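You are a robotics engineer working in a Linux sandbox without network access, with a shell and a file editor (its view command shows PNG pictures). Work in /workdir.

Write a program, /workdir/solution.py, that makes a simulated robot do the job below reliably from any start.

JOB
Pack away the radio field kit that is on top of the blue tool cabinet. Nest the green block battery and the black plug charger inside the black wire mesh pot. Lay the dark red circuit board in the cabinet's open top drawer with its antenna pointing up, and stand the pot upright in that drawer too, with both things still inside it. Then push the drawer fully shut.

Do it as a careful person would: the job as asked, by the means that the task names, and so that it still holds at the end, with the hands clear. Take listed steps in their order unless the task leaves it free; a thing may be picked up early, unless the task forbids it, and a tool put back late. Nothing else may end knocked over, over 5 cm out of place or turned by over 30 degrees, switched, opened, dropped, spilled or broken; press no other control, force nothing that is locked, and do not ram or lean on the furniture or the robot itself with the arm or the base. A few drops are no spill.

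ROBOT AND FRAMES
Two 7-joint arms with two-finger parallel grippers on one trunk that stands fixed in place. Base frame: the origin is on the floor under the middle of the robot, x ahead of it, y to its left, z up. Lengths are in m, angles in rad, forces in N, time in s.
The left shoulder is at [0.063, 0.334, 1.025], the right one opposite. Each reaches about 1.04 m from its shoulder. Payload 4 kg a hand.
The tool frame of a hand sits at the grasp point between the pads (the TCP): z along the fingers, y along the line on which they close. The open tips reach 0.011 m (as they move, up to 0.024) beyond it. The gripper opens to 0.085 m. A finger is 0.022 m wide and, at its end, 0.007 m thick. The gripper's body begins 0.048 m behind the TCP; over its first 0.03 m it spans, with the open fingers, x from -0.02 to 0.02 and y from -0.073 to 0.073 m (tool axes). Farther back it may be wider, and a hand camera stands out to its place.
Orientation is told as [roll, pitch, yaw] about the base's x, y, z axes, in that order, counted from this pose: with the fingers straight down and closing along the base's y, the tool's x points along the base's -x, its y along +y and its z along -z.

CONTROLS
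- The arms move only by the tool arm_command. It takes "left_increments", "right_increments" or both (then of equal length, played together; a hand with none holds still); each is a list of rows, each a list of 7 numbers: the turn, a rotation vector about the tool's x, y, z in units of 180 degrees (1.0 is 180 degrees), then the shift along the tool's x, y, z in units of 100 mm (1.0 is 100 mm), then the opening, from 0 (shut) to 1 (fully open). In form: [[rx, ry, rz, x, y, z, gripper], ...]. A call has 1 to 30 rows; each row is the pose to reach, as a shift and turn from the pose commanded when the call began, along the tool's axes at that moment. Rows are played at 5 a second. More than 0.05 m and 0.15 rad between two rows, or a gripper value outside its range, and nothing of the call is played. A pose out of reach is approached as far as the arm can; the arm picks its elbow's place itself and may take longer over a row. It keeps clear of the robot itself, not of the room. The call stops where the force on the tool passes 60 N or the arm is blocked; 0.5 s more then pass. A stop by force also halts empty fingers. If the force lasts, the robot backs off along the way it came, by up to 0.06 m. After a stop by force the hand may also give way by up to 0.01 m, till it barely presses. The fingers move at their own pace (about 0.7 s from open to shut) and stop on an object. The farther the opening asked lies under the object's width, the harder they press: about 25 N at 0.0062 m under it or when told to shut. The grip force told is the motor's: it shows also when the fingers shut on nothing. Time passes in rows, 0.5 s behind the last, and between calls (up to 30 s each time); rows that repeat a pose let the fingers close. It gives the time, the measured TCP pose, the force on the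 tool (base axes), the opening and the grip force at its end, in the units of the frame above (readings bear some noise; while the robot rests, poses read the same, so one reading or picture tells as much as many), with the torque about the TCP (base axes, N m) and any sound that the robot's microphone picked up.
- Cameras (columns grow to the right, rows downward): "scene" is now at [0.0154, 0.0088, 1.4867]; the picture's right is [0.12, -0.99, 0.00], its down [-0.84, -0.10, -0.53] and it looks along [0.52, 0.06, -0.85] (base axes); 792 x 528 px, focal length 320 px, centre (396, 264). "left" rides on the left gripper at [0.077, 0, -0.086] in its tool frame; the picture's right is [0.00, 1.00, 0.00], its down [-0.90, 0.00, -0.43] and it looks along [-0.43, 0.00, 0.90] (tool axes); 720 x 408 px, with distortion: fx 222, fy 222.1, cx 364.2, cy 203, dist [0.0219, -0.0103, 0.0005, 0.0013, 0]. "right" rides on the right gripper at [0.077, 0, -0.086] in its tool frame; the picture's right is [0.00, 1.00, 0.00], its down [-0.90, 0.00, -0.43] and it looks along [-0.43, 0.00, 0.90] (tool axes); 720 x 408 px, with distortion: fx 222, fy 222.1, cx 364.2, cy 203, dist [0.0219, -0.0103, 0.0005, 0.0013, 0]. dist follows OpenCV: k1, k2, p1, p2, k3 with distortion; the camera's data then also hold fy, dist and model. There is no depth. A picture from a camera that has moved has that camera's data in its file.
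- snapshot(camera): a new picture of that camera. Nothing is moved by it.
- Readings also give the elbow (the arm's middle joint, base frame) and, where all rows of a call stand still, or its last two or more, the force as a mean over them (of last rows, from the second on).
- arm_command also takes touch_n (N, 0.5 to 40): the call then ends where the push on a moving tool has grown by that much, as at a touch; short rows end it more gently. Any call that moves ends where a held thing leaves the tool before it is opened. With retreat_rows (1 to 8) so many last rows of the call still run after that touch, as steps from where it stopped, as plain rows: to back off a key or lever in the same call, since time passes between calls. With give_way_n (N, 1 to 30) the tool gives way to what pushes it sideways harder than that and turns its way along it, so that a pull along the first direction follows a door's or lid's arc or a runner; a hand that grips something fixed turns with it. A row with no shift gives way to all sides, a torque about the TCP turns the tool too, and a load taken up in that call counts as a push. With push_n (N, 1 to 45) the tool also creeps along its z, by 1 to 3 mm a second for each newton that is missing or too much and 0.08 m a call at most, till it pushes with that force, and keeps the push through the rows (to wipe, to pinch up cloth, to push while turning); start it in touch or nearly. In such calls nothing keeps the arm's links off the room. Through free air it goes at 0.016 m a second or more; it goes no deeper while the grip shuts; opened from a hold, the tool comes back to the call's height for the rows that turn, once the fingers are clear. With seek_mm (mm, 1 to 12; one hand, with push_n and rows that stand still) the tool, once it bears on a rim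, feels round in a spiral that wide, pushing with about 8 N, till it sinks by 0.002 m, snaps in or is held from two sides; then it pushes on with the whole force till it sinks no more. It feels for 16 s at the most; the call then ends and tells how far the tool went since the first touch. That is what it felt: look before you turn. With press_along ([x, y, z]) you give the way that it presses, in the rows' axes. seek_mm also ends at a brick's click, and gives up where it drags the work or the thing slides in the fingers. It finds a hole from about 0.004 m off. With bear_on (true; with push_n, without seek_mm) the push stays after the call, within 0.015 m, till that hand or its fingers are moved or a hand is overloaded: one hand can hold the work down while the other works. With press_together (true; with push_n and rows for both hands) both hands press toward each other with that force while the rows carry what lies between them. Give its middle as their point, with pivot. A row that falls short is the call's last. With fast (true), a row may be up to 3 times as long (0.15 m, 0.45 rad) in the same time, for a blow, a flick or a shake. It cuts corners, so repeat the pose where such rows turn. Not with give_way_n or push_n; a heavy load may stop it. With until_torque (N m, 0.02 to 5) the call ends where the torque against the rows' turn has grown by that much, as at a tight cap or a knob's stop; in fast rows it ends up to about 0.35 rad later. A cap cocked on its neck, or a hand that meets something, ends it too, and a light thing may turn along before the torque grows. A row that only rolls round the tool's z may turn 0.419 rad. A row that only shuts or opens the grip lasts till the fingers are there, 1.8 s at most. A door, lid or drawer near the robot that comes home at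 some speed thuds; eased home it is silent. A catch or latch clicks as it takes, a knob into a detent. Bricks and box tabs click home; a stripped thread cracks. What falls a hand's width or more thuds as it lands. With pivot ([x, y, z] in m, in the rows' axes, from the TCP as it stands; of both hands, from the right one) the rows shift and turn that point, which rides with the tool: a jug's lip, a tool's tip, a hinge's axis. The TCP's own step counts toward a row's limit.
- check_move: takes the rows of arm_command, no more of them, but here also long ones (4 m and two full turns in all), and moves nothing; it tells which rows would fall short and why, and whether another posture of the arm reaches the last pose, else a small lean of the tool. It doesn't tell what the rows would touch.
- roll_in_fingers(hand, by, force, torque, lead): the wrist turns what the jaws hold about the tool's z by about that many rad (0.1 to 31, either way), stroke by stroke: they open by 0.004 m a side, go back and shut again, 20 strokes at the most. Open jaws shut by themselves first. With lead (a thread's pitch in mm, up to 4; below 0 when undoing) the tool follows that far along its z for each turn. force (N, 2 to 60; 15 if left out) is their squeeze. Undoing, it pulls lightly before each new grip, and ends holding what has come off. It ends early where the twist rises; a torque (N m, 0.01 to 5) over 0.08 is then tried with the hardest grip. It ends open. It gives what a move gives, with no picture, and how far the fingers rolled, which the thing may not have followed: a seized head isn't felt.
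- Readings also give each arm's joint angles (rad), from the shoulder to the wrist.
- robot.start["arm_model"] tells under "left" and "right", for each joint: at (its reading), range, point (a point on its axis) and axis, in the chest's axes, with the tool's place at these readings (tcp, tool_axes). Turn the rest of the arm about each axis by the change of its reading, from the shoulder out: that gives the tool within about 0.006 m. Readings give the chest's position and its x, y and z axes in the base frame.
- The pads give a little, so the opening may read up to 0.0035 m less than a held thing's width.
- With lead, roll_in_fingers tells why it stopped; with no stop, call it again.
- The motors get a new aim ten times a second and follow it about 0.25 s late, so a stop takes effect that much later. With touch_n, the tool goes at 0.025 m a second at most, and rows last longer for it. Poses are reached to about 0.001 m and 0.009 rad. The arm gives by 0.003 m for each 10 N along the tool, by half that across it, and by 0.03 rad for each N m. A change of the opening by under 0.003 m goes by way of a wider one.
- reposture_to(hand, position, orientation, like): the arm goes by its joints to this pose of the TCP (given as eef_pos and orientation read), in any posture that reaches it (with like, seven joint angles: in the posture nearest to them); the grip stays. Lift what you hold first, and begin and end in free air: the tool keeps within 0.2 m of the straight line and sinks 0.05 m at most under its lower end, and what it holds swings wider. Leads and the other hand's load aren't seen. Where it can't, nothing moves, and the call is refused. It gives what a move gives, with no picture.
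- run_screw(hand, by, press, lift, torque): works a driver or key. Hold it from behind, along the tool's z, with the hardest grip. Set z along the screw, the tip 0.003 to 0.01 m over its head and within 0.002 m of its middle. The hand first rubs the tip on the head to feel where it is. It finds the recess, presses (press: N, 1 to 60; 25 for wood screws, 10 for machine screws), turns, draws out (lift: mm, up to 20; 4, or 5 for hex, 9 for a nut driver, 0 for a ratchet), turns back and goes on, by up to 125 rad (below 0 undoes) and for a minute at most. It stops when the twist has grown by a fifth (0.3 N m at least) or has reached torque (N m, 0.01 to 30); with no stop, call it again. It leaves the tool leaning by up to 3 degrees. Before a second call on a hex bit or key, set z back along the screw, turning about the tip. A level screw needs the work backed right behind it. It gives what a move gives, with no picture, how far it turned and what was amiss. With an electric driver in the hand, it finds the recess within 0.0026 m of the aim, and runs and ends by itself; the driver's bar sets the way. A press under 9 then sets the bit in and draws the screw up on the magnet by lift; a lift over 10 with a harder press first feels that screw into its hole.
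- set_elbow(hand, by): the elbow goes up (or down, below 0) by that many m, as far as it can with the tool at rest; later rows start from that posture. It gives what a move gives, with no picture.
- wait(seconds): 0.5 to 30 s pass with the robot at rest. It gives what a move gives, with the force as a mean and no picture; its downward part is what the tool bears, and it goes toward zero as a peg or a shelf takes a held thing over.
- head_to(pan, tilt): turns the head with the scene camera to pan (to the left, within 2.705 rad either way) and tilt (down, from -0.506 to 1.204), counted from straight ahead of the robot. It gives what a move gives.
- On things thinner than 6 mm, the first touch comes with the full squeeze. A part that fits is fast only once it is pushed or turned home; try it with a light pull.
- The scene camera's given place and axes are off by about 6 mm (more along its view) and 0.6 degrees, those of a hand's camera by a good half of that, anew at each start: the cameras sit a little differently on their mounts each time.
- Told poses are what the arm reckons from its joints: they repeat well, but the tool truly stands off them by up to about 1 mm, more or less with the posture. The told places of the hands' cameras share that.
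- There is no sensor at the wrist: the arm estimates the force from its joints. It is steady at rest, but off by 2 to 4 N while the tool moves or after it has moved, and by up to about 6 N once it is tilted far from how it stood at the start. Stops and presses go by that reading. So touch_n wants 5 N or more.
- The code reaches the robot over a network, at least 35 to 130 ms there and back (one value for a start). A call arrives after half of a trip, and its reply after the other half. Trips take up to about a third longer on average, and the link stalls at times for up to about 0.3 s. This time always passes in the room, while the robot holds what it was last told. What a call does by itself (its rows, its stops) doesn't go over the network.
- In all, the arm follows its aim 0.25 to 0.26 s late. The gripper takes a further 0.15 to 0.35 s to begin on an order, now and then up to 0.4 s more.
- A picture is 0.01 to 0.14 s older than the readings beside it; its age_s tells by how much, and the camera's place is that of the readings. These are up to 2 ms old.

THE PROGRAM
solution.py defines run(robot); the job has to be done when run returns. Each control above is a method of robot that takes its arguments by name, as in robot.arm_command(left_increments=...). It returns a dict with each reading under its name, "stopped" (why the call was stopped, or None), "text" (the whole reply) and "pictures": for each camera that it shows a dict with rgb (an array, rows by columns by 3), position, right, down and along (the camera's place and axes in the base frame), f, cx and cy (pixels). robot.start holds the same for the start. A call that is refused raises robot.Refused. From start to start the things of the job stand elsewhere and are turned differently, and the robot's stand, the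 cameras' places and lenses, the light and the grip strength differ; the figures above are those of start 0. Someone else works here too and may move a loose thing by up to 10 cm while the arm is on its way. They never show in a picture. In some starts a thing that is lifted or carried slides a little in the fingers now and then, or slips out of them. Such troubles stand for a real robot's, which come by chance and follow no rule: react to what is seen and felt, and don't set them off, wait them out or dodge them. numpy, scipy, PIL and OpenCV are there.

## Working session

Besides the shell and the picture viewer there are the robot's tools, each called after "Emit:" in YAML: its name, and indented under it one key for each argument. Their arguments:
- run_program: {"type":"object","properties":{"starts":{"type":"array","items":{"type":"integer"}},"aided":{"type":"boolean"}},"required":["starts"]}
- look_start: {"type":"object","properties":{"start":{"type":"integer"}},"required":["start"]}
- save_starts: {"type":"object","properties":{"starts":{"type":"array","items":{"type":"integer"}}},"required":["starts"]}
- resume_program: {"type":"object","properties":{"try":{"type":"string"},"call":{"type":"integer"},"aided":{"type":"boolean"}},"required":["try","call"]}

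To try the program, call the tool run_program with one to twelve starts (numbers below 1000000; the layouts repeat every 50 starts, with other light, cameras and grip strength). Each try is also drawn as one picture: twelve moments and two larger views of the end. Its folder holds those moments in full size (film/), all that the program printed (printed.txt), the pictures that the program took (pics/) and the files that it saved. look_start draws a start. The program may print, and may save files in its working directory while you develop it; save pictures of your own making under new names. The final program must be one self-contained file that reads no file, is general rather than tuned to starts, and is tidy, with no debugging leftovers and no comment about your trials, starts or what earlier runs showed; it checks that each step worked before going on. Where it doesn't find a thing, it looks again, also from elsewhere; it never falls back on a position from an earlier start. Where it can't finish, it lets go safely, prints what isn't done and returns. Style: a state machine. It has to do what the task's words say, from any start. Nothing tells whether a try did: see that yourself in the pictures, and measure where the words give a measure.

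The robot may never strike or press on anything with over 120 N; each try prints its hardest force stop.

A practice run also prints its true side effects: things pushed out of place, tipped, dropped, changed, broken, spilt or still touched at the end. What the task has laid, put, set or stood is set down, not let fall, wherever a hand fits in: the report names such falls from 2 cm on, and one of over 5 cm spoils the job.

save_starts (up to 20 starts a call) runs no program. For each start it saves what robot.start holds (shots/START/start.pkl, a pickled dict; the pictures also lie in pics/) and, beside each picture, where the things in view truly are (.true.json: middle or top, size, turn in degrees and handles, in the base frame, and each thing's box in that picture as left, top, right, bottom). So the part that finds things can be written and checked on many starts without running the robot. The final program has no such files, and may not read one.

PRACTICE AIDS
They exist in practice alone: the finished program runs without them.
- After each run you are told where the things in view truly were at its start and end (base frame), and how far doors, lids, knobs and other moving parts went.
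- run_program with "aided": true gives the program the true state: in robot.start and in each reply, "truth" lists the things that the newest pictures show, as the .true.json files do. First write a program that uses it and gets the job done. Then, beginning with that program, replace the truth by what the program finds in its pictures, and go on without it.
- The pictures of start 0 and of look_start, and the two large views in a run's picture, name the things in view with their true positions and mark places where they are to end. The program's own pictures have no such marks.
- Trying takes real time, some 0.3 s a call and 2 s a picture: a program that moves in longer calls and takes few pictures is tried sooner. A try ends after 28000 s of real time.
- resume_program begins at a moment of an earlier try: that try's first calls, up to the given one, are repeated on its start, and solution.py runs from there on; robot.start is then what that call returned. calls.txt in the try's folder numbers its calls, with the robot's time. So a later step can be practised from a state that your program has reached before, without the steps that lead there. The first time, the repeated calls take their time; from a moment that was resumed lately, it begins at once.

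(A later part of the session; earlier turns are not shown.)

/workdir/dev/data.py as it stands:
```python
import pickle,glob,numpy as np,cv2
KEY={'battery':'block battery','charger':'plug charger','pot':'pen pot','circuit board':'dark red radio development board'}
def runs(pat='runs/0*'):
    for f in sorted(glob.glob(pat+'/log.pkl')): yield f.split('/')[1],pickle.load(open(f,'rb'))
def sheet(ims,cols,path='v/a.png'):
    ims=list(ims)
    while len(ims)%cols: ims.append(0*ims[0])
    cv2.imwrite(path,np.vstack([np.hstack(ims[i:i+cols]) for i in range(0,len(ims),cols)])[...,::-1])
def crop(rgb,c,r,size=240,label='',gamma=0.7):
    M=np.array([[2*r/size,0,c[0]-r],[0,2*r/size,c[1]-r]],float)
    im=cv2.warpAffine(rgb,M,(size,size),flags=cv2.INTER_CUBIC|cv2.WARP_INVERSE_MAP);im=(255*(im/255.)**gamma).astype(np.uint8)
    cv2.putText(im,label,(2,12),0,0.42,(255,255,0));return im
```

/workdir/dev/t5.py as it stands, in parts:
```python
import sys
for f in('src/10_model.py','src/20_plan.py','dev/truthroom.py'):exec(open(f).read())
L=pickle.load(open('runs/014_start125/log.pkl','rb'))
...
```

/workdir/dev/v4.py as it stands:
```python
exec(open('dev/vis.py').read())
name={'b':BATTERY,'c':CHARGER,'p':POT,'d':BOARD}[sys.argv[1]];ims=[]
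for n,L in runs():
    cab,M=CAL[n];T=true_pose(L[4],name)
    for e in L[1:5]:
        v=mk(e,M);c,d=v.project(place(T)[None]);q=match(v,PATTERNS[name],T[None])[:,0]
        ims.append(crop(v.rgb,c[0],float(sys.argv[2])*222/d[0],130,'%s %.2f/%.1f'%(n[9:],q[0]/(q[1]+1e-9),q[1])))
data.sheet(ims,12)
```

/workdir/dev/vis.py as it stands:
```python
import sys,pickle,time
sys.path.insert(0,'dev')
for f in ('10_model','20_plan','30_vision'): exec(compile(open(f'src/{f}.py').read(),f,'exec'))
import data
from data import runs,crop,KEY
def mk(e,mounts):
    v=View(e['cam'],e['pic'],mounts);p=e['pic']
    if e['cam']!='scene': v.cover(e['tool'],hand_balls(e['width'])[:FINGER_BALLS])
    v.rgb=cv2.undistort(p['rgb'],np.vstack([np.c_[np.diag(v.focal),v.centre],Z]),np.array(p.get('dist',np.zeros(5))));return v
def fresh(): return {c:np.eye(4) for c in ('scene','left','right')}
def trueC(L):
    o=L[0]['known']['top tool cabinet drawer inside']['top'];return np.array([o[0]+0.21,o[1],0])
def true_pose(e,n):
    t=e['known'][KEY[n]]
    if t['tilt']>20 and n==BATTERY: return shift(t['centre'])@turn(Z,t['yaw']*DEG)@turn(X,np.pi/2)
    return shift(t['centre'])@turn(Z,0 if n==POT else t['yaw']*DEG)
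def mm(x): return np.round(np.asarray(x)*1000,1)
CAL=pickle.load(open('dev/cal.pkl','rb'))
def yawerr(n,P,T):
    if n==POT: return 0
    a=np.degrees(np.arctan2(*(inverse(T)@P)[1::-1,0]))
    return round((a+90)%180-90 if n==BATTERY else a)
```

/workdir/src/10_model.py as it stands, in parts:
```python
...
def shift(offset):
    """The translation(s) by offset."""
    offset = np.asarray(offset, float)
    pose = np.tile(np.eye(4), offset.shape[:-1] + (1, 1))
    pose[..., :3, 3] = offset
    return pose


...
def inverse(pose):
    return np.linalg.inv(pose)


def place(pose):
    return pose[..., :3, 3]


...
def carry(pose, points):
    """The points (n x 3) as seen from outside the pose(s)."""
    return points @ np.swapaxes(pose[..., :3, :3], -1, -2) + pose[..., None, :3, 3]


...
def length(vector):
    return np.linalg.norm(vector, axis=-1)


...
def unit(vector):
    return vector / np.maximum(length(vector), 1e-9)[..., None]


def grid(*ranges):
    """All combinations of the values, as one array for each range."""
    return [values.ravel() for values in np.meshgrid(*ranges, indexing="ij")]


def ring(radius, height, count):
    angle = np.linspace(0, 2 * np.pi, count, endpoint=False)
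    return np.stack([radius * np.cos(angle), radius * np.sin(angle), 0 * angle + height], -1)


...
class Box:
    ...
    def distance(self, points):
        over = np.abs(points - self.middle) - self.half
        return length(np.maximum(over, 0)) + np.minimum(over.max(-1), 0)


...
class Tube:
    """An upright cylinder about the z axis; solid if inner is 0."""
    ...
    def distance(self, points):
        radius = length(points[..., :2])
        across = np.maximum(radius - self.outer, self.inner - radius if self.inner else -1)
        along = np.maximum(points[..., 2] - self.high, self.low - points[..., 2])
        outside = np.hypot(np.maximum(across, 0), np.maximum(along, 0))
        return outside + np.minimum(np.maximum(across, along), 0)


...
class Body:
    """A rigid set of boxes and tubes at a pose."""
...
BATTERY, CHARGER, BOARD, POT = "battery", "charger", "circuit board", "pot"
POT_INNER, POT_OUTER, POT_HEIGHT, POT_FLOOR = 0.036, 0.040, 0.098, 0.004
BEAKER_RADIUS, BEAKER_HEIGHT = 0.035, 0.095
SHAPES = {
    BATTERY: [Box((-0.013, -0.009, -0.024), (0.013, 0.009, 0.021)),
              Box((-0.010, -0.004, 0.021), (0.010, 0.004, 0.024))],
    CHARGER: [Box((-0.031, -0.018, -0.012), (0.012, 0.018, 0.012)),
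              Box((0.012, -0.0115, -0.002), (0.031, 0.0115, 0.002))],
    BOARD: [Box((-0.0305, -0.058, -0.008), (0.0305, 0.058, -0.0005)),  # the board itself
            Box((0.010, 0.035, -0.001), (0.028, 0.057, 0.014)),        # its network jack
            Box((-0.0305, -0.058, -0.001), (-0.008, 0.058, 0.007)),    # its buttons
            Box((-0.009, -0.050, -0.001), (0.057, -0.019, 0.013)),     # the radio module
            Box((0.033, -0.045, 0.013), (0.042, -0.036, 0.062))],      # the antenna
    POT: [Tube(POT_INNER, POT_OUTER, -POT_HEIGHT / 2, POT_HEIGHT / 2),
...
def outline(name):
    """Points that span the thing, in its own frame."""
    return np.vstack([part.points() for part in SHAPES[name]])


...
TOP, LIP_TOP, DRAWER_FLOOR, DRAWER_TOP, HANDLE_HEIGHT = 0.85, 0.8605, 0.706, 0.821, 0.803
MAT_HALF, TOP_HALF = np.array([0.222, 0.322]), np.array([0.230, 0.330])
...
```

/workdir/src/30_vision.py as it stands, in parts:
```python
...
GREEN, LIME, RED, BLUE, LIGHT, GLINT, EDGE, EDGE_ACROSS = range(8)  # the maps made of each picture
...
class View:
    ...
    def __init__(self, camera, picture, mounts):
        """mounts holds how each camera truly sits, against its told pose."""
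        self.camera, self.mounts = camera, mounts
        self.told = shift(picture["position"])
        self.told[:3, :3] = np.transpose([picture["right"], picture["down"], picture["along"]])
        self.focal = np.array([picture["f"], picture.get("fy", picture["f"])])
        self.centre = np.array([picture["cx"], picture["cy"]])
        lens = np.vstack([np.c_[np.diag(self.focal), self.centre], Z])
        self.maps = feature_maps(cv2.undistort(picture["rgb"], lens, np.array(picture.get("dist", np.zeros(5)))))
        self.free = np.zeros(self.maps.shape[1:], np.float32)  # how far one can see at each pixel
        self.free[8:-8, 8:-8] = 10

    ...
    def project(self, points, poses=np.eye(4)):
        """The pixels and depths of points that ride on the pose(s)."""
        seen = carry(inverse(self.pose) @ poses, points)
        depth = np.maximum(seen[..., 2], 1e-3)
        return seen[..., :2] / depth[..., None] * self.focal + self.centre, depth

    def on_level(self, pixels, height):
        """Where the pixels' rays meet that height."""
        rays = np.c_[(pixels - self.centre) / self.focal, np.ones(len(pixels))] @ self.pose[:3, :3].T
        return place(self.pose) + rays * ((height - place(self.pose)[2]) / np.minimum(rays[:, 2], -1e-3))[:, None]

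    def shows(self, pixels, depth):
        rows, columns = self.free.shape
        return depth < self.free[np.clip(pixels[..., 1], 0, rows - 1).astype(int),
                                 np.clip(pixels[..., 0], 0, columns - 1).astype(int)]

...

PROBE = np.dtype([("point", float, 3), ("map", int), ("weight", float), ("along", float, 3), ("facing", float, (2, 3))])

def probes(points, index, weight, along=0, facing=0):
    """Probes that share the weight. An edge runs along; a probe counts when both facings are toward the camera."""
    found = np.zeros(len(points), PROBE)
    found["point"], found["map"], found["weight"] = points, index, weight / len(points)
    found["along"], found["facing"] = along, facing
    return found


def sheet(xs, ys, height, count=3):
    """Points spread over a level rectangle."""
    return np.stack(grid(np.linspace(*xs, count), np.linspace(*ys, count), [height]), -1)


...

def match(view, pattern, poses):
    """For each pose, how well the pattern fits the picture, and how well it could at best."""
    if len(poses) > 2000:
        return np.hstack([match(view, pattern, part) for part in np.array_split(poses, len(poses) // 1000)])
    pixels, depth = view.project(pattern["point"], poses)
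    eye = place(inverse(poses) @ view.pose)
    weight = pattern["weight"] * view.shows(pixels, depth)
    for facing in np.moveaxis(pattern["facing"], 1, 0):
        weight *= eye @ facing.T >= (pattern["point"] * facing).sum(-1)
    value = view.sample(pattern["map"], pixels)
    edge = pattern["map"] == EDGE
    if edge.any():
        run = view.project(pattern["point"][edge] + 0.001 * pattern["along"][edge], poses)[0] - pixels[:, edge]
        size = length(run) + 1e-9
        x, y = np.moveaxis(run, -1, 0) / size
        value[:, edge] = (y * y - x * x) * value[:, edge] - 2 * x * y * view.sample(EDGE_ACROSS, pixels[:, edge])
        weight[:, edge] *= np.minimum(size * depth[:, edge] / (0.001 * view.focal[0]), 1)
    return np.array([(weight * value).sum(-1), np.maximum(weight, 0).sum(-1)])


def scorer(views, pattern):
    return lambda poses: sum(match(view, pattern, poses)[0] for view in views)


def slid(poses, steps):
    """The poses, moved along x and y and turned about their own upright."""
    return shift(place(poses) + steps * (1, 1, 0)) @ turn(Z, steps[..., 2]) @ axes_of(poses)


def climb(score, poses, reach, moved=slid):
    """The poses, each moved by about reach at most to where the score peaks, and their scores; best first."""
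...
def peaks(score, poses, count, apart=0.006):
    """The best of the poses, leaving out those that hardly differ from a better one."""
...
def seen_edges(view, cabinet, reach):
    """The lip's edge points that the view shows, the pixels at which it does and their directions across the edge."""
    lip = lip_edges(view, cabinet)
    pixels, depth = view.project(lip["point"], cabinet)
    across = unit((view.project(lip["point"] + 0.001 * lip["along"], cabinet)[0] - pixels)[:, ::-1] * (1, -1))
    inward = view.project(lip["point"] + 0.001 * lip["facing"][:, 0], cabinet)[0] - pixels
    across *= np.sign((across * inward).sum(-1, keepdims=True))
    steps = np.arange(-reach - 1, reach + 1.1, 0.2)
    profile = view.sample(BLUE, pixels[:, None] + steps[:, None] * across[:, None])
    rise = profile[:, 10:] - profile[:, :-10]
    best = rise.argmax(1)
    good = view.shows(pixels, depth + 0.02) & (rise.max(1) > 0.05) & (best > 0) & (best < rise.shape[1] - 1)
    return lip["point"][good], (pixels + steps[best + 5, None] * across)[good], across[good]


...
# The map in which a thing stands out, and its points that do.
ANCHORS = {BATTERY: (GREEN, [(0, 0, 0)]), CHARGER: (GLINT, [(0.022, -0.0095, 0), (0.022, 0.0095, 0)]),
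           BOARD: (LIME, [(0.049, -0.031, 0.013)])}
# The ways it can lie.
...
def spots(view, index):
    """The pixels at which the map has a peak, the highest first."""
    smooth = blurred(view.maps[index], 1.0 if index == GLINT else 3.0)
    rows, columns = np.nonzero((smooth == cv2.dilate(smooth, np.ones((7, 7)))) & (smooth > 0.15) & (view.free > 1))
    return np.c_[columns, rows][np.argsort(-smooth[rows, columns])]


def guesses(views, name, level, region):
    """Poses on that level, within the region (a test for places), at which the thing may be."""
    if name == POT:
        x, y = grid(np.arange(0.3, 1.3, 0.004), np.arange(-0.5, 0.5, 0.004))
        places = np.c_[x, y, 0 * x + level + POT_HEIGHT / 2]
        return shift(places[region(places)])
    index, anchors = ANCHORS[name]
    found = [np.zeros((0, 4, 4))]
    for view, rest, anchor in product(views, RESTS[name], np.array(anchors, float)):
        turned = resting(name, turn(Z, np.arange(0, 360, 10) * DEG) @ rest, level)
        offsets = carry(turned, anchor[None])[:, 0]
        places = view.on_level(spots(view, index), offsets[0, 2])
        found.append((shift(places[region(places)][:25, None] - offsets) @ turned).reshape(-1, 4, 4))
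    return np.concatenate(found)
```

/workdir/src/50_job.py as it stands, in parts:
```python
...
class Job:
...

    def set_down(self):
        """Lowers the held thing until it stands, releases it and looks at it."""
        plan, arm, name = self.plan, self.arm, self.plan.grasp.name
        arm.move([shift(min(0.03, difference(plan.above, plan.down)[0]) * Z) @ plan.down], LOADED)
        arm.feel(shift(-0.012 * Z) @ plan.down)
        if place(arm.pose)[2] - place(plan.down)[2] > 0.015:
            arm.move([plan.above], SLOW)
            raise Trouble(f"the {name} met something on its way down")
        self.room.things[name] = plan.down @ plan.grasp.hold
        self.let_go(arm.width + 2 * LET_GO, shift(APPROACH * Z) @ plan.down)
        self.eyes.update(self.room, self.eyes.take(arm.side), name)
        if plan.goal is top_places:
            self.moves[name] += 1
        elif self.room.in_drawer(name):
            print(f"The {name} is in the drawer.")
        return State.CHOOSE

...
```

View /workdir/v/a.png

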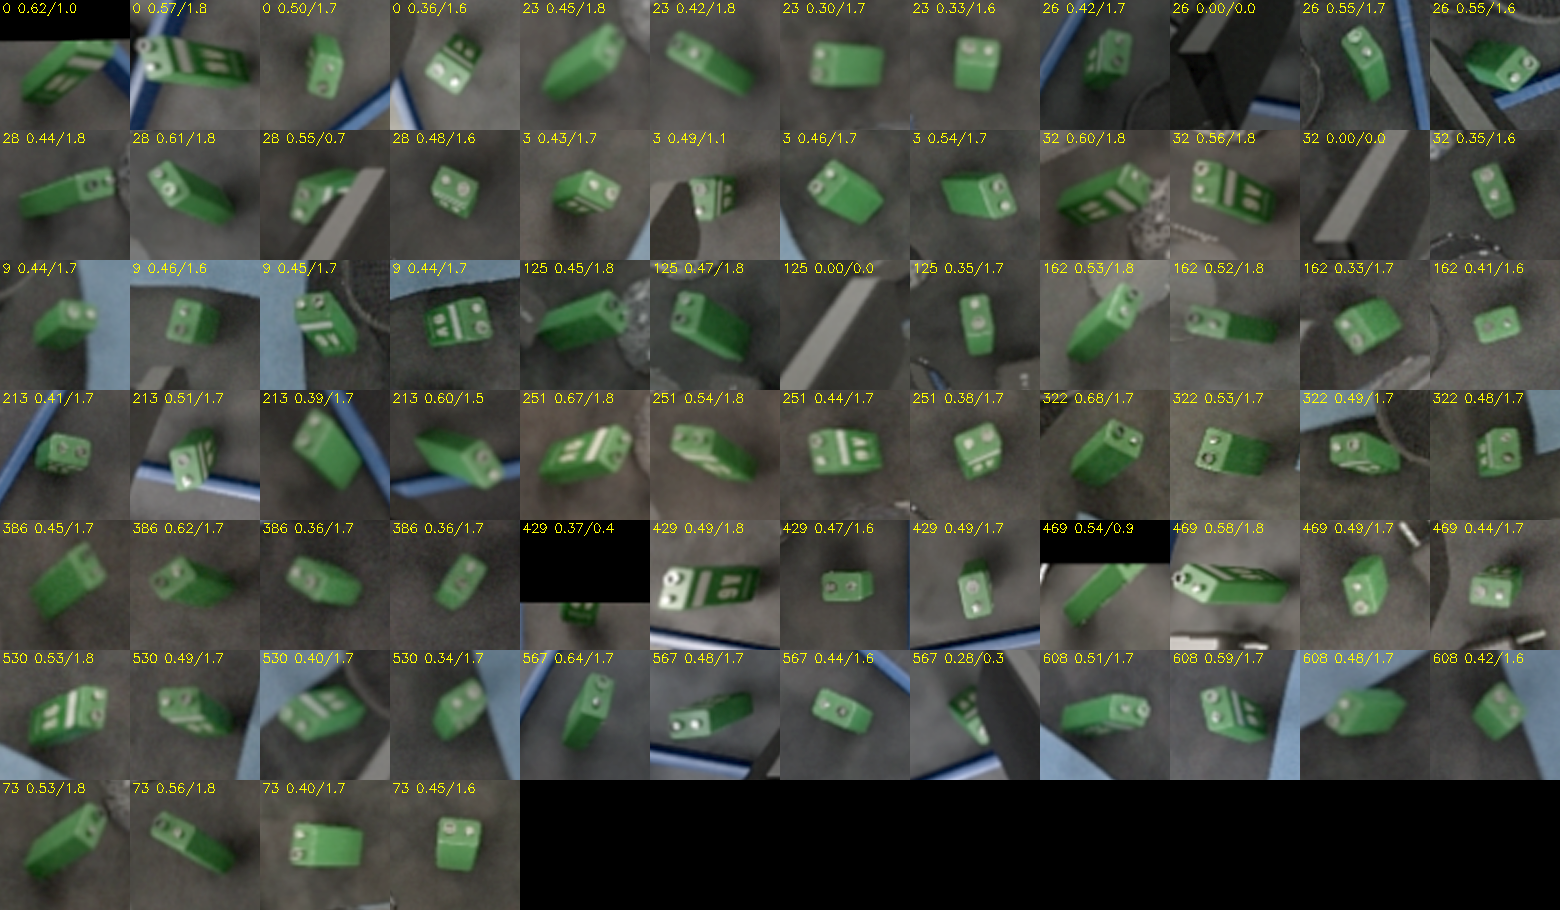

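```bash
cd /workdir && cat > dev/v5.py <<'E'
exec(open('dev/vis.py').read())
for n,L in runs():
    cab,M=CAL[n];T=true_pose(L[4],BOARD);B=true_pose(L[4],BATTERY);o=[]
    for e in L[1:5]:
        v=mk(e,M);image=v.rgb.astype(np.float32);g=np.ptp(image,axis=-1)<0.3*image.max(-1);k=100/np.median(image[g],axis=0)
        for P in (carry(T,np.array([[0.049,-0.031,0.013]])),place(B)[None]):
            c,d=v.project(P)
            if v.shows(c,d)[0]: x,y=c[0].round().astype(int);o.append(str((image[y-1:y+2,x-1:x+2].mean((0,1))*k).astype(int)))
            else: o.append('-')
    print(n[9:],*o[::2],' |',*o[1::2][:2])
E
python3 dev/v5.py; python3 dev/v4.py d 0.075
```

```text
0 [135 270  28] [142 284  31] [154 296  42] [201 357  71]  | [ 46 108  47] [32 87 34]
23 [134 262  54] [137 257  39] [152 283  65] [156 283  50]  | [ 59 146  75] [ 46 120  51]
26 [149 323  21] [149 286  41] - [200 336  97]  | [142 244 162] -
28 [145 293  32] [131 257  30] [216 381  81] [200 361  64]  | [ 49 132  57] [35 93 37]
3 [163 290  65] [146 260  57] [183 319  86] [155 317  36]  | [100 165 100] [100 144  99]
32 [135 267  27] [108 208  24] [198 362  70] [165 341  29]  | [ 78 118  75] [43 68 39]
9 [172 333  58] [150 290  37] - [163 344  36]  | [ 90 172  97] [ 75 145  77]
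125 [195 351  82] [ 67 117  33] - [178 351  40]  | [ 31 108  42] [27 98 35]
162 [141 272  38] [126 252  22] [172 314  70] [161 313  47]  | [ 47 122  51] [27 86 30]
213 [167 307  62] - - [168 324  43]  | [ 93 163  96] [123 182 125]
251 [134 245  41] [102 182  17] - [163 309  44]  | [112 170 112] [62 97 58]
322 [121 240  19] [127 226  38] [195 334  76] [156 282  54]  | [28 88 34] [25 73 28]
386 [130 246  34] [125 235  34] [185 368  50] [173 338  47]  | [ 39 115  44] [ 40 106  41]
429 [146 253  61] [137 250  47] - [158 309  41]  | - [18 60 16]
469 [161 278  65] [136 244  44] [157 250  62] [169 295  64]  | [ 51 125  52] [40 97 39]
530 [144 272  41] - [174 343  53] -  | [101 173 107] [149 203 155]
567 [126 260  39] [123 254  28] [130 256  43] [145 295  44]  | [ 39 109  48] [26 87 36]
608 [151 306  45] [147 292  48] [179 341  69] [194 370  75]  | [ 74 177  99] [ 97 146 119]
73 [125 237  38] [124 241  27] - [132 251  35]  | [ 36 100  38] [29 86 31]
```

View /workdir/v/a.png

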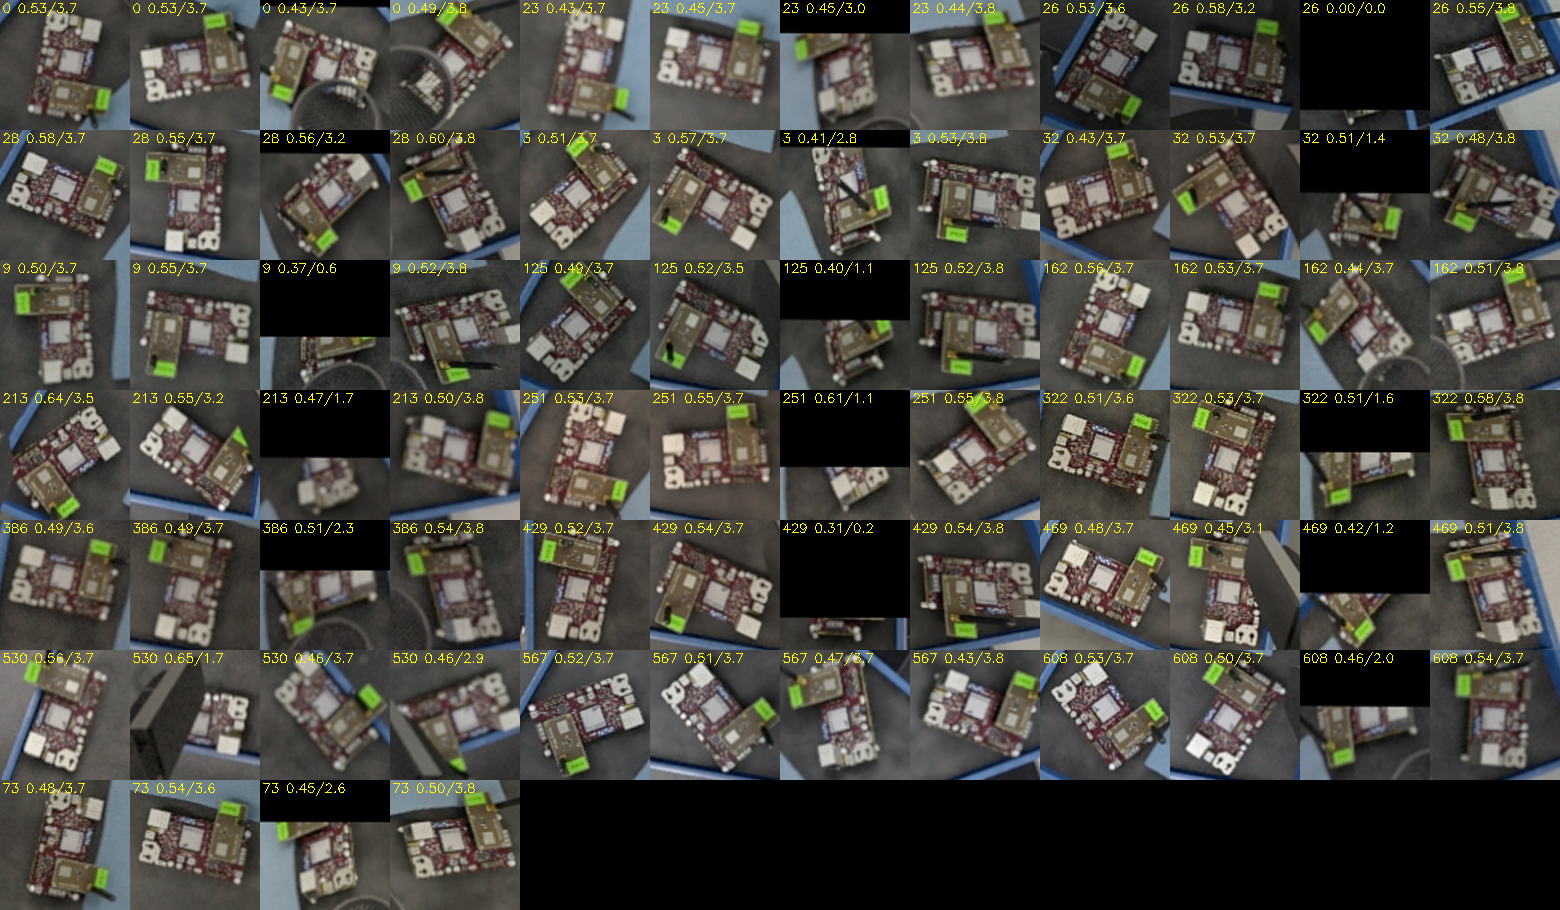

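```bash
cd /workdir && cat > dev/v6.py <<'E'
exec(open('dev/vis.py').read())
name=BOARD;res=0.0004;xs=np.arange(-0.045,0.07,res);ys=np.arange(-0.075,0.075,res);acc={}
for n,L in runs():
    cab,M=CAL[n]
    for e in L[1:5]+[e for e in L if e.get('name')==name and e['stack'][0] in('reach','set_down')]:
        if name in e['nested']: continue
        T=true_pose(e,name);v=mk(e,M)
        for z in (-0.002,0.004,0.013):
            x,y=np.meshgrid(xs,ys);p,d=v.project(np.stack([x,y,0*x+z],-1),T);ok=v.shows(p,d)[...,None]*(0.3/d[...,None])**2
            im=cv2.remap(v.rgb,p[...,0].astype('f4'),p[...,1].astype('f4'),cv2.INTER_CUBIC).astype(float)
            a=acc.setdefault(z,[0,0]);a[0]+=im*ok;a[1]+=ok
ims=[]
for z,(a,w) in acc.items():
    im=cv2.resize((255*(a/w/255)**0.7).astype(np.uint8),None,fx=1.8,fy=1.8)
    for x in np.arange(-0.04,0.07,0.01): u=int((x-xs[0])/res*1.8);im[::6,u]=(0,255,255);cv2.putText(im,'%d'%round(x*1000),(u-8,10),0,0.4,(255,255,0))
    for y in np.arange(-0.07,0.075,0.01): u=int((y-ys[0])/res*1.8);im[u,::6]=(0,255,255);cv2.putText(im,'%d'%round(y*1000),(0,u),0,0.4,(255,255,0))
    ims.append(im)
data.sheet(ims,3)
E
python3 dev/v6.py
```

```text
(no output)
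```

View /workdir/v/a.png

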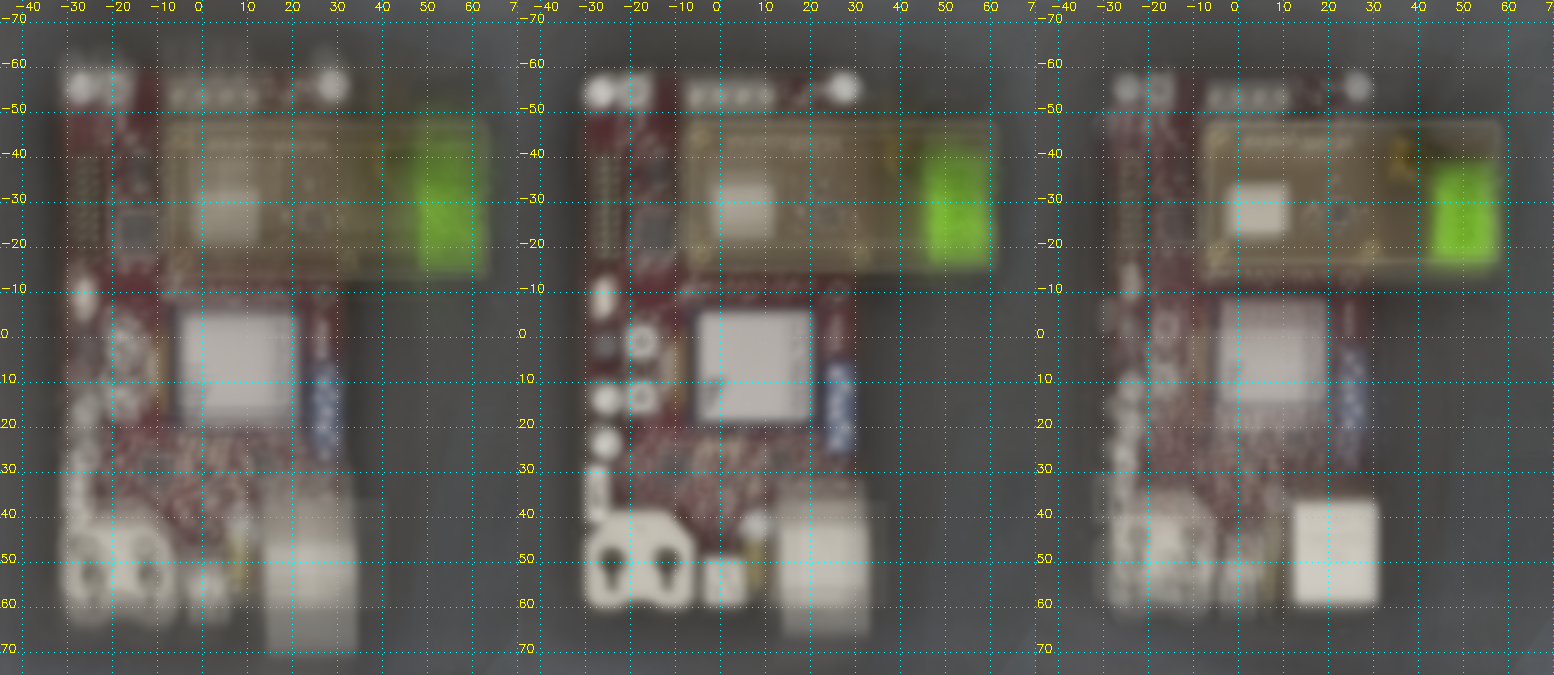

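```bash
cd /workdir && python3 - <<'E'
s=open('src/10_model.py').read()
s=s.replace("Box((0.010, 0.035, -0.001), (0.028, 0.057, 0.014)),        # its","Box((0.0125, 0.037, -0.001), (0.031, 0.059, 0.014)),       # its")
s=s.replace("Box((-0.009, -0.050, -0.001), (0.057, -0.019, 0.013))","Box((-0.007, -0.048, -0.001), (0.058, -0.016, 0.013))")
s=s.replace("Box((0.033, -0.045, 0.013), (0.042, -0.036, 0.062))","Box((0.032, -0.044, 0.013), (0.041, -0.035, 0.062))")
open('src/10_model.py','w').write(s)
s=open('src/30_vision.py').read()
a=s.index('def sheet(');b=s.index('def match(')
s=s[:a]+'''def dots(xs, ys, height, index, weight, facing=0):
    return probes(np.stack(grid(xs, ys, [height]), -1), index, weight, 0, facing)


def borders(box, only=None):
    """Yields, for each border of the box's faces, points on it, its direction, length and the two faces' normals."""
    directions = np.vstack([np.eye(3), -np.eye(3)])
    for face, side in product(directions if only is None else [only], directions):
        along = np.cross(face, side)
        if along.any():
            size = 2 * np.abs(along) @ box.half
            steps = np.linspace(-0.4, 0.4, int(size / 0.012) + 2)[:, None] * size
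            yield box.middle + (face + side) * box.half + steps * along, along, size, face, side


def edges(box, weight, only=None):
    """The box's visible edges, with that weight for each m."""
    return np.concatenate([probes(points, EDGE, weight * size, along, face)
                           for points, along, size, face, _ in borders(box, only)])


def contour(box, index, weight):
    """The map is high just within the box's outline, and low just outside it."""
    return np.concatenate([probes(points + sign * 0.0015 * (face + side), index, -sign * weight * size, 0, [face, -side])
                           for points, _, size, face, side in borders(box) for sign in (-1, 1)])


def mark(low, high, height, index, weight):
    """The map is high just within a level rectangle, and low just outside it."""
    return np.concatenate([probes(points + sign * 0.002 * side, index, -sign * weight * size, 0, Z)
                           for points, _, size, _, side in borders(Box((*low, height), (*high, height)), Z)
                           for sign in (-1, 1)])


def circle(radius, height, weight, index=EDGE):
    return probes(ring(radius, height, 32), index, weight, np.cross(ring(1, 0, 32), Z))


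def flanks(radius, low, high, weight):
    """The two upright lines of a cylinder's outline."""
    ends = ring(1, 0, 24)
    return np.concatenate([probes(np.linspace(low, high, 4)[:, None] * Z + radius * unit(first + second), EDGE, weight / 2, Z, facing)
                           for first, second in zip(ends, np.roll(ends, 1, 0)) for facing in ([first, -second], [-first, second])])


BEAKER = "beaker"
CELLS = Box((-0.013, -0.009, -0.024), (0.013, 0.009, 0.0215))
PRONGS, ALONG_PRONGS = (-0.0095, 0.0095), np.linspace(0.015, 0.029, 4)
PATTERNS = {name: np.concatenate(parts) for name, parts in {
    BATTERY: [contour(CELLS, GREEN, 8), edges(CELLS, 1.5),
              dots((-0.0065, 0.0065), [0], 0.0235, GLINT, 0.15, Z), dots((-0.0065, 0.0065), [0], 0.0235, GREEN, -0.15, Z)],
    CHARGER: [edges(SHAPES[CHARGER][0], 5), dots(ALONG_PRONGS, PRONGS, 0, GLINT, 1.0),
              dots(ALONG_PRONGS, (-0.016, 0, 0.016), 0, GLINT, -0.6), dots([0.035], PRONGS, 0, GLINT, -0.2),
              dots(ALONG_PRONGS, PRONGS, 0, BLUE, -1.0),
              dots((-0.024, -0.017, 0.004), (-0.011, 0, 0.011), 0.012, GLINT, -1.0, Z),
              dots((-0.024, 0.004), (-0.011, 0.011), 0.012, BLUE, -2.0, Z)],
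    BOARD: [mark((0.044, -0.039), (0.057, -0.016), 0.013, LIME, 6), mark((-0.005, -0.006), (0.020, 0.019), 0.003, LIGHT, 6),
            mark((-0.002, -0.034), (0.011, -0.023), 0.013, LIGHT, 4), mark((-0.030, 0.039), (-0.006, 0.060), 0.004, LIGHT, 3),
            contour(SHAPES[BOARD][1], LIGHT, 4), contour(SHAPES[BOARD][0], RED, 1.5),
            dots(np.linspace(-0.02, 0.02, 5), (-0.011, 0.024, 0.031), 0, RED, 0.5, Z),
            edges(SHAPES[BOARD][0], 1.0, Z), edges(SHAPES[BOARD][1], 1.5), edges(SHAPES[BOARD][3], 1.5, Z)],
    POT: [circle(0.0365, POT_HEIGHT / 2, 0.6), circle(0.04, POT_HEIGHT / 2, 0.6), circle(0.039, POT_FLOOR - POT_HEIGHT / 2, 0.8)],
    BEAKER: [circle(0.035, BEAKER_HEIGHT / 2, 1.0), circle(0.031, 0.003 - BEAKER_HEIGHT / 2, 1.0), flanks(0.034, -0.035, 0.035, 0.5)],
}.items()}


'''+s[b:]
s=s.replace("(0.049, -0.031, 0.013)","(0.0505, -0.0275, 0.013)")
s=s.replace('''    if name == POT:
        x, y = grid(np.arange(0.3, 1.3, 0.004), np.arange(-0.5, 0.5, 0.004))
        places = np.c_[x, y, 0 * x + level + POT_HEIGHT / 2]
        return shift(places[region(places)])''','''    if name in (POT, BEAKER):
        x, y = grid(np.arange(0.3, 1.3, 0.005), np.arange(-0.5, 0.5, 0.005))
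        places = np.c_[x, y, 0 * x + level + (POT_HEIGHT if name == POT else BEAKER_HEIGHT) / 2]
        return shift(places[region(places)])''')
s=s.replace('''        places = view.on_level(spots(view, index), offsets[0, 2])
        found.append((shift(places[region(places)][:25, None] - offsets) @ turned).reshape(-1, 4, 4))''','''        poses = shift(view.on_level(spots(view, index), offsets[0, 2])[:, None] - offsets) @ turned
        within = region(place(poses))
        found.append(poses[within & (np.cumsum(within.any(1)) <= 25)[:, None]])''')
open('src/30_vision.py','w').write(s)
E
cat > dev/v3.py <<'E'
exec(open('dev/vis.py').read())
for n,L in runs():
    cab,M=CAL[n];V=[mk(e,M) for e in L[1:5]];out=[];t=time.time();B=[]
    def region(p):
        ok=(np.abs(carry(inverse(cab),p)[...,:2])<MAT_HALF).all(-1)
        for b in B: ok&=b.distance(p)>0.008
        return ok
    for name in (BOARD,POT,BATTERY,CHARGER,BEAKER):
        sc=scorer(V,PATTERNS[name]);G=guesses(V,name,TOP,region)
        P,s=climb(sc,peaks(sc,G,20),np.array([0.008,0.008,0.3*(name not in(POT,BEAKER))]))
        best=sum(match(v,PATTERNS[name],P)[1] for v in V)
        if name==BEAKER:
            k=[]
            for i in range(len(P)):
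                if all(length(place(P[i])-place(P[j]))>0.06 for j in k): k.append(i)
            out.append(' '.join('(%d %d q%.2f)'%(*mm(place(P[i])-trueC(L))[:2],s[i]/best[i]) for i in k[:3]));continue
        T=true_pose(L[4],name);far=length(place(P)-place(P[0]))>0.012
        B.append(Body(SHAPES[name] if name!=POT else [Tube(0,0.04,-0.05,0.05)],P[0]))
        out.append('%s %s %d q%.2f/%.2f'%(name[:2],' '.join('%.0f'%a for a in mm(place(P[0])-place(T))[:2]),yawerr(name,P[0],T),s[0]/best[0],(s[far][:1].sum())/best[0]))
    print(n[9:],'|'.join(out),'%.1f'%(time.time()-t))
E
python3 dev/v3.py
```

```text
0 ci -1 -2 1 q0.46/0.12|po 1 -1 0 q0.78/0.25|ba 1 -1 -2 q0.54/0.29|ch 0 -1 1 q0.60/0.26|(-25 196 q0.55) (115 196 q0.59) (-94 -173 q0.22) 7.1
23 ci -0 0 1 q0.39/0.15|po -1 -0 0 q0.67/0.31|ba -0 1 11 q0.40/0.22|ch -2 1 0 q0.43/0.31|(112 198 q0.49) (-29 198 q0.40) (-113 -168 q0.27) 6.5
26 ci 1 2 1 q0.55/0.14|po -0 0 0 q0.92/0.32|ba -1 3 4 q0.43/0.29|ch -1 0 -1 q0.40/0.30|(112 198 q0.58) (-27 198 q0.59) (-190 -35 q0.27) 7.7
28 ci 1 -1 0 q0.51/0.15|po -0 -1 0 q0.84/0.28|ba -0 -0 -2 q0.50/0.27|ch -0 2 -1 q0.35/0.31|(-27 196 q0.55) (114 198 q0.56) (-202 -204 q0.28) 11.2
3 ci 1 0 1 q0.48/0.14|po -2 1 0 q0.86/0.25|ba -0 0 -1 q0.47/0.24|ch 62 -407 -147 q0.28/0.26|(-29 197 q0.54) (111 199 q0.49) (191 -91 q0.22) 11.4
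32 ci 1 -2 0 q0.46/0.16|po 2 -0 0 q0.77/0.27|ba 0 -0 -6 q0.48/0.28|ch -0 -0 -1 q0.48/0.30|(-26 196 q0.52) (115 198 q0.54) (-90 -71 q0.25) 11.3
9 ci 1 0 0 q0.50/0.13|po -0 0 0 q0.83/0.36|ba -1 -0 -2 q0.44/0.19|ch 0 -0 -2 q0.53/0.27|(114 196 q0.56) (-26 196 q0.57) (-36 2 q0.19) 10.7
125 ci -1 -1 1 q0.50/0.15|po -2 -0 0 q0.82/0.34|ba -2 0 6 q0.46/0.29|ch -2 -1 0 q0.49/0.32|(-29 196 q0.52) (111 196 q0.57) (-150 -235 q0.32) 10.6
162 ci -2 -0 0 q0.48/0.13|po -1 -0 0 q0.77/0.32|ba -1 1 7 q0.45/0.23|ch -0 1 3 q0.34/0.28|(113 198 q0.53) (-28 197 q0.46) (-135 -172 q0.25) 7.7
213 ci -2 -1 0 q0.49/0.10|po -0 -1 0 q0.83/0.24|ba -3 1 26 q0.32/0.25|ch 0 -2 -2 q0.44/0.23|(-28 196 q0.52) (113 194 q0.56) (-153 -207 q0.26) 10.3
251 ci -1 -2 1 q0.51/0.13|po -1 -1 0 q0.75/0.30|ba 0 -1 -1 q0.49/0.21|ch -0 1 -1 q0.51/0.36|(114 194 q0.52) (-27 195 q0.49) (-159 -197 q0.26) 11.3
322 ci 0 -0 0 q0.54/0.15|po 0 0 0 q0.95/0.33|ba 0 -0 4 q0.54/0.23|ch 1 1 0 q0.51/0.35|(114 196 q0.60) (-26 196 q0.56) (-154 -198 q0.28) 9.8
386 ci 0 0 -1 q0.43/0.14|po -0 -0 0 q0.70/0.33|ba 0 0 -3 q0.42/0.25|ch 1 -0 0 q0.44/0.40|(113 195 q0.51) (-27 196 q0.48) (-161 -181 q0.26) 8.8
429 ci -1 1 1 q0.54/0.15|po -1 1 0 q0.90/0.31|ba -1 1 -3 q0.52/0.26|ch -1 1 0 q0.56/0.30|(112 197 q0.59) (-28 197 q0.62) (-37 3 q0.23) 12.0
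469 ci -1 -0 1 q0.51/0.16|po -0 -0 0 q0.90/0.32|ba -1 -0 2 q0.50/0.27|ch -1 1 -1 q0.55/0.39|(-27 198 q0.55) (112 196 q0.53) (130 -6 q0.20) 12.6
530 ci 1 1 0 q0.43/0.10|po 1 -1 0 q0.82/0.22|ba 3 2 67 q0.24/0.19|ch 1 1 0 q0.51/0.32|(-25 195 q0.50) (116 195 q0.52) (-188 -63 q0.31) 11.7
567 ci -1 0 1 q0.40/0.12|po 0 -1 0 q0.84/0.34|ba 0 2 2 q0.50/0.24|ch 0 -2 0 q0.44/0.26|(-25 195 q0.51) (114 195 q0.59) (-150 -163 q0.23) 11.5
608 ci -0 -2 1 q0.48/0.13|po -2 -2 0 q0.88/0.29|ba -1 -0 -7 q0.48/0.22|ch -1 -1 -1 q0.47/0.25|(-27 196 q0.55) (112 196 q0.53) (-196 -105 q0.23) 10.3
73 ci -1 -0 0 q0.48/0.11|po -2 0 0 q0.80/0.36|ba -0 0 9 q0.47/0.24|ch 10 -393 -107 q0.26/0.25|(113 196 q0.54) (-27 197 q0.48) (-114 -164 q0.29) 11.9
```

```bash
cd /workdir && python3 - <<'E'
s=open('src/30_vision.py').read()
a=s.index('def match(');b=s.index('def slid(')
s=s[:a]+'''def match(view, pattern, poses):
    """For each pose, how well the pattern fits the picture, and how well it could at best."""
    if len(poses) > 600:
        return np.hstack([match(view, pattern, part) for part in np.array_split(poses, len(poses) // 300)])
    seen = (inverse(view.pose) @ poses).astype(np.float32)
    x, y, depth = (seen[:, row, :3] @ pattern["point"].T + seen[:, row, 3:] for row in range(3))
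    depth = np.maximum(depth, 1e-3)
    x, y = x / depth, y / depth
    columns, rows = x * view.focal[0] + view.centre[0], y * view.focal[1] + view.centre[1]
    weight = pattern["weight"] * view.shows(columns, rows, depth)
    eye = -np.einsum("nij,ni->nj", seen[:, :3, :3], place(seen))
    for facing in np.moveaxis(pattern["facing"], 1, 0):
        weight *= eye @ facing.T >= (pattern["point"] * facing).sum(-1)
    value = view.sample(pattern["map"], columns, rows)
    right, down, away = (seen[:, row, :3] @ pattern["along"].T for row in range(3))
    right, down = right - x * away, down - y * away
    size = right ** 2 + down ** 2 + 1e-9
    along = ((down ** 2 - right ** 2) * value - 2 * right * down * view.sample(EDGE_ACROSS, columns, rows)) / size
    edge = pattern["map"] == EDGE
    weight *= np.where(edge, np.sqrt(np.minimum(size, 1)), 1)
    return np.array([(weight * np.where(edge, along, value)).sum(-1), np.maximum(weight, 0).sum(-1)])


def scorer(views, pattern):
    return lambda poses: sum(match(view, pattern, poses)[0] for view in views)


'''+s[b:]
a=s.index('    def shows(');b=s.index('# ----',a)
s=s[:a]+'''    def shows(self, columns, rows, depth):
        return depth < cv2.remap(self.free, np.float32(columns), np.float32(rows), cv2.INTER_NEAREST)

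    def sample(self, index, columns, rows):
        """The values of the map(s) at the pixels, which are given in two tables."""
        _, height, width = self.maps.shape
        rows = np.clip(rows, 0, height - 1) + np.float32(index * height)
        return cv2.remap(self.maps.reshape(-1, width), np.float32(columns), np.float32(rows), cv2.INTER_LINEAR)


'''+s[b:]
s=s.replace('PROBE = np.dtype([("point", float, 3), ("map", int), ("weight", float), ("along", float, 3), ("facing", float, (2, 3))])','PROBE = np.dtype([("point", "f4", 3), ("map", "i4"), ("weight", "f4"), ("along", "f4", 3), ("facing", "f4", (2, 3))])')
s=s.replace('np.array([picture["f"], picture.get("fy", picture["f"])])','np.float32([picture["f"], picture.get("fy", picture["f"])])').replace('np.array([picture["cx"], picture["cy"]])','np.float32([picture["cx"], picture["cy"]])')
s=s.replace("view.sample(BLUE, pixels[:, None] + steps[:, None] * across[:, None])","view.sample(BLUE, *(pixels.T[..., None] + steps * across.T[..., None]))")
s=s.replace("view.shows(pixels, depth + 0.02) &","view.shows(*pixels.T[:, None], depth + 0.02)[0] &")
s=s.replace("<= 25)","<= 60)")
s=s.replace("ANCHORS = {BATTERY: (GREEN, [(0, 0, 0)]),","ANCHORS = {BATTERY: (GREEN, [(0, 0, -0.012), (0, 0, 0), (0, 0, 0.012)]),")
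open('src/30_vision.py','w').write(s)
E
cat > dev/v7.py <<'E'
exec(open('dev/vis.py').read())
name={'b':BATTERY,'c':CHARGER}[sys.argv[1]];ims=[]
for n,L in runs():
    cab,M=CAL[n];V=[mk(e,M) for e in L[1:5]];t=time.time()
    B=[Body(SHAPES[BOARD],true_pose(L[4],BOARD)),Body([Tube(0,0.04,-0.05,0.05)],true_pose(L[4],POT))]+[Body([Tube(0,0.035,0.8,1)],shift(trueC(L)+o)) for o in ((-0.026,0.197,0),(0.114,0.197,0))]
    def region(p):
        ok=(np.abs(carry(inverse(cab),p)[...,:2])<MAT_HALF-0.008).all(-1)
        for b in B: ok&=b.distance(p)>0.008
        return ok
    sc=scorer(V,PATTERNS[name]);G=guesses(V,name,TOP,region);t1=time.time()
    P,s=climb(sc,peaks(sc,G,40),np.array([0.010,0.010,0.4]))
    T=true_pose(L[4],name);s0=climb(sc,T[None],np.array([0.004,0.004,0.2]))[1][0]
    far=(length(place(P)-place(T))>0.006);i=np.argmax(far)
    print(n[9:],len(G),'true %.2f found %.2f false %.2f'%(s0,s[~far][:1].sum(),s[i]),mm(place(P[i])-place(T)).round(),np.round(P[i][2,:3]),'%.1f %.1f'%(t1-t,time.time()-t1))
    for v in V:
        c,d=v.project(place(P[i])[None]);im=v.rgb.copy()
        for p in v.project(outline(name),P[i])[0]: cv2.circle(im,p.round().astype(int).tolist(),0,(255,0,0),-1)
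        ims.append(crop(im,c[0],0.05*222/d[0],130,n[9:]))
data.sheet(ims,12)
E
python3 dev/v7.py c
```

```text
0 30938 true 6.71 found 6.71 false 3.25 [10. -0.  0.] [0. 0. 1.] 0.3 1.0
23 29878 true 3.19 found 3.19 false 2.59 [ 158. -125.   19.] [1. 0. 0.] 0.2 0.8
26 30310 true 4.24 found 4.25 false 3.21 [-161. -303.    6.] [0. 1. 0.] 0.4 1.0
28 29689 true 3.91 found 3.92 false 3.45 [-212. -488.   19.] [1. 0. 0.] 0.2 0.8
3 30460 true 3.78 found 3.78 false 3.46 [  60. -378.   19.] [1. 0. 0.] 0.3 0.8
32 30888 true 5.41 found 5.42 false 3.31 [ -86. -335.   19.] [1. 0. 0.] 0.3 0.9
9 30648 true 5.64 found 5.64 false 2.86 [ -39. -289.   19.] [1. 0. 0.] 0.4 0.9
125 30356 true 5.35 found 5.35 false 3.51 [-136. -357.    6.] [0. 1. 0.] 0.3 0.8
162 30426 true 3.12 found 3.13 false 2.86 [-168. -470.   19.] [1. 0. 0.] 0.4 1.1
213 30066 true 4.91 found 4.91 false 3.11 [ -4. -12.   0.] [0. 0. 1.] 0.3 1.0
251 30319 true 4.33 found 4.32 false 3.46 [ 242. -141.   19.] [1. 0. 0.] 0.3 1.0
322 29240 true 4.11 found 4.11 false 3.32 [ -30. -429.    6.] [0. 1. 0.] 0.4 0.8
386 28932 true 3.28 found 3.28 false 3.02 [-139. -463.    6.] [0. 1. 0.] 0.4 0.8
429 30266 true 5.77 found 5.76 false 3.15 [ -62. -358.    6.] [0. 1. 0.] 0.3 0.7
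469 30392 true 4.75 found 4.75 false 3.42 [  35. -508.    6.] [0. 1. 0.] 0.3 0.9
530 30882 true 4.31 found 4.31 false 2.72 [  -3. -325.   19.] [1. 0. 0.] 0.3 0.9
567 31009 true 4.89 found 4.89 false 2.87 [ -33. -222.    6.] [0. 1. 0.] 0.2 1.0
608 29930 true 4.04 found 4.03 false 2.33 [ 1. -9.  6.] [0. 1. 0.] 0.3 0.9
73 30308 true 3.81 found 3.80 false 3.25 [ 161. -125.   19.] [1. 0. 0.] 0.3 0.8
```

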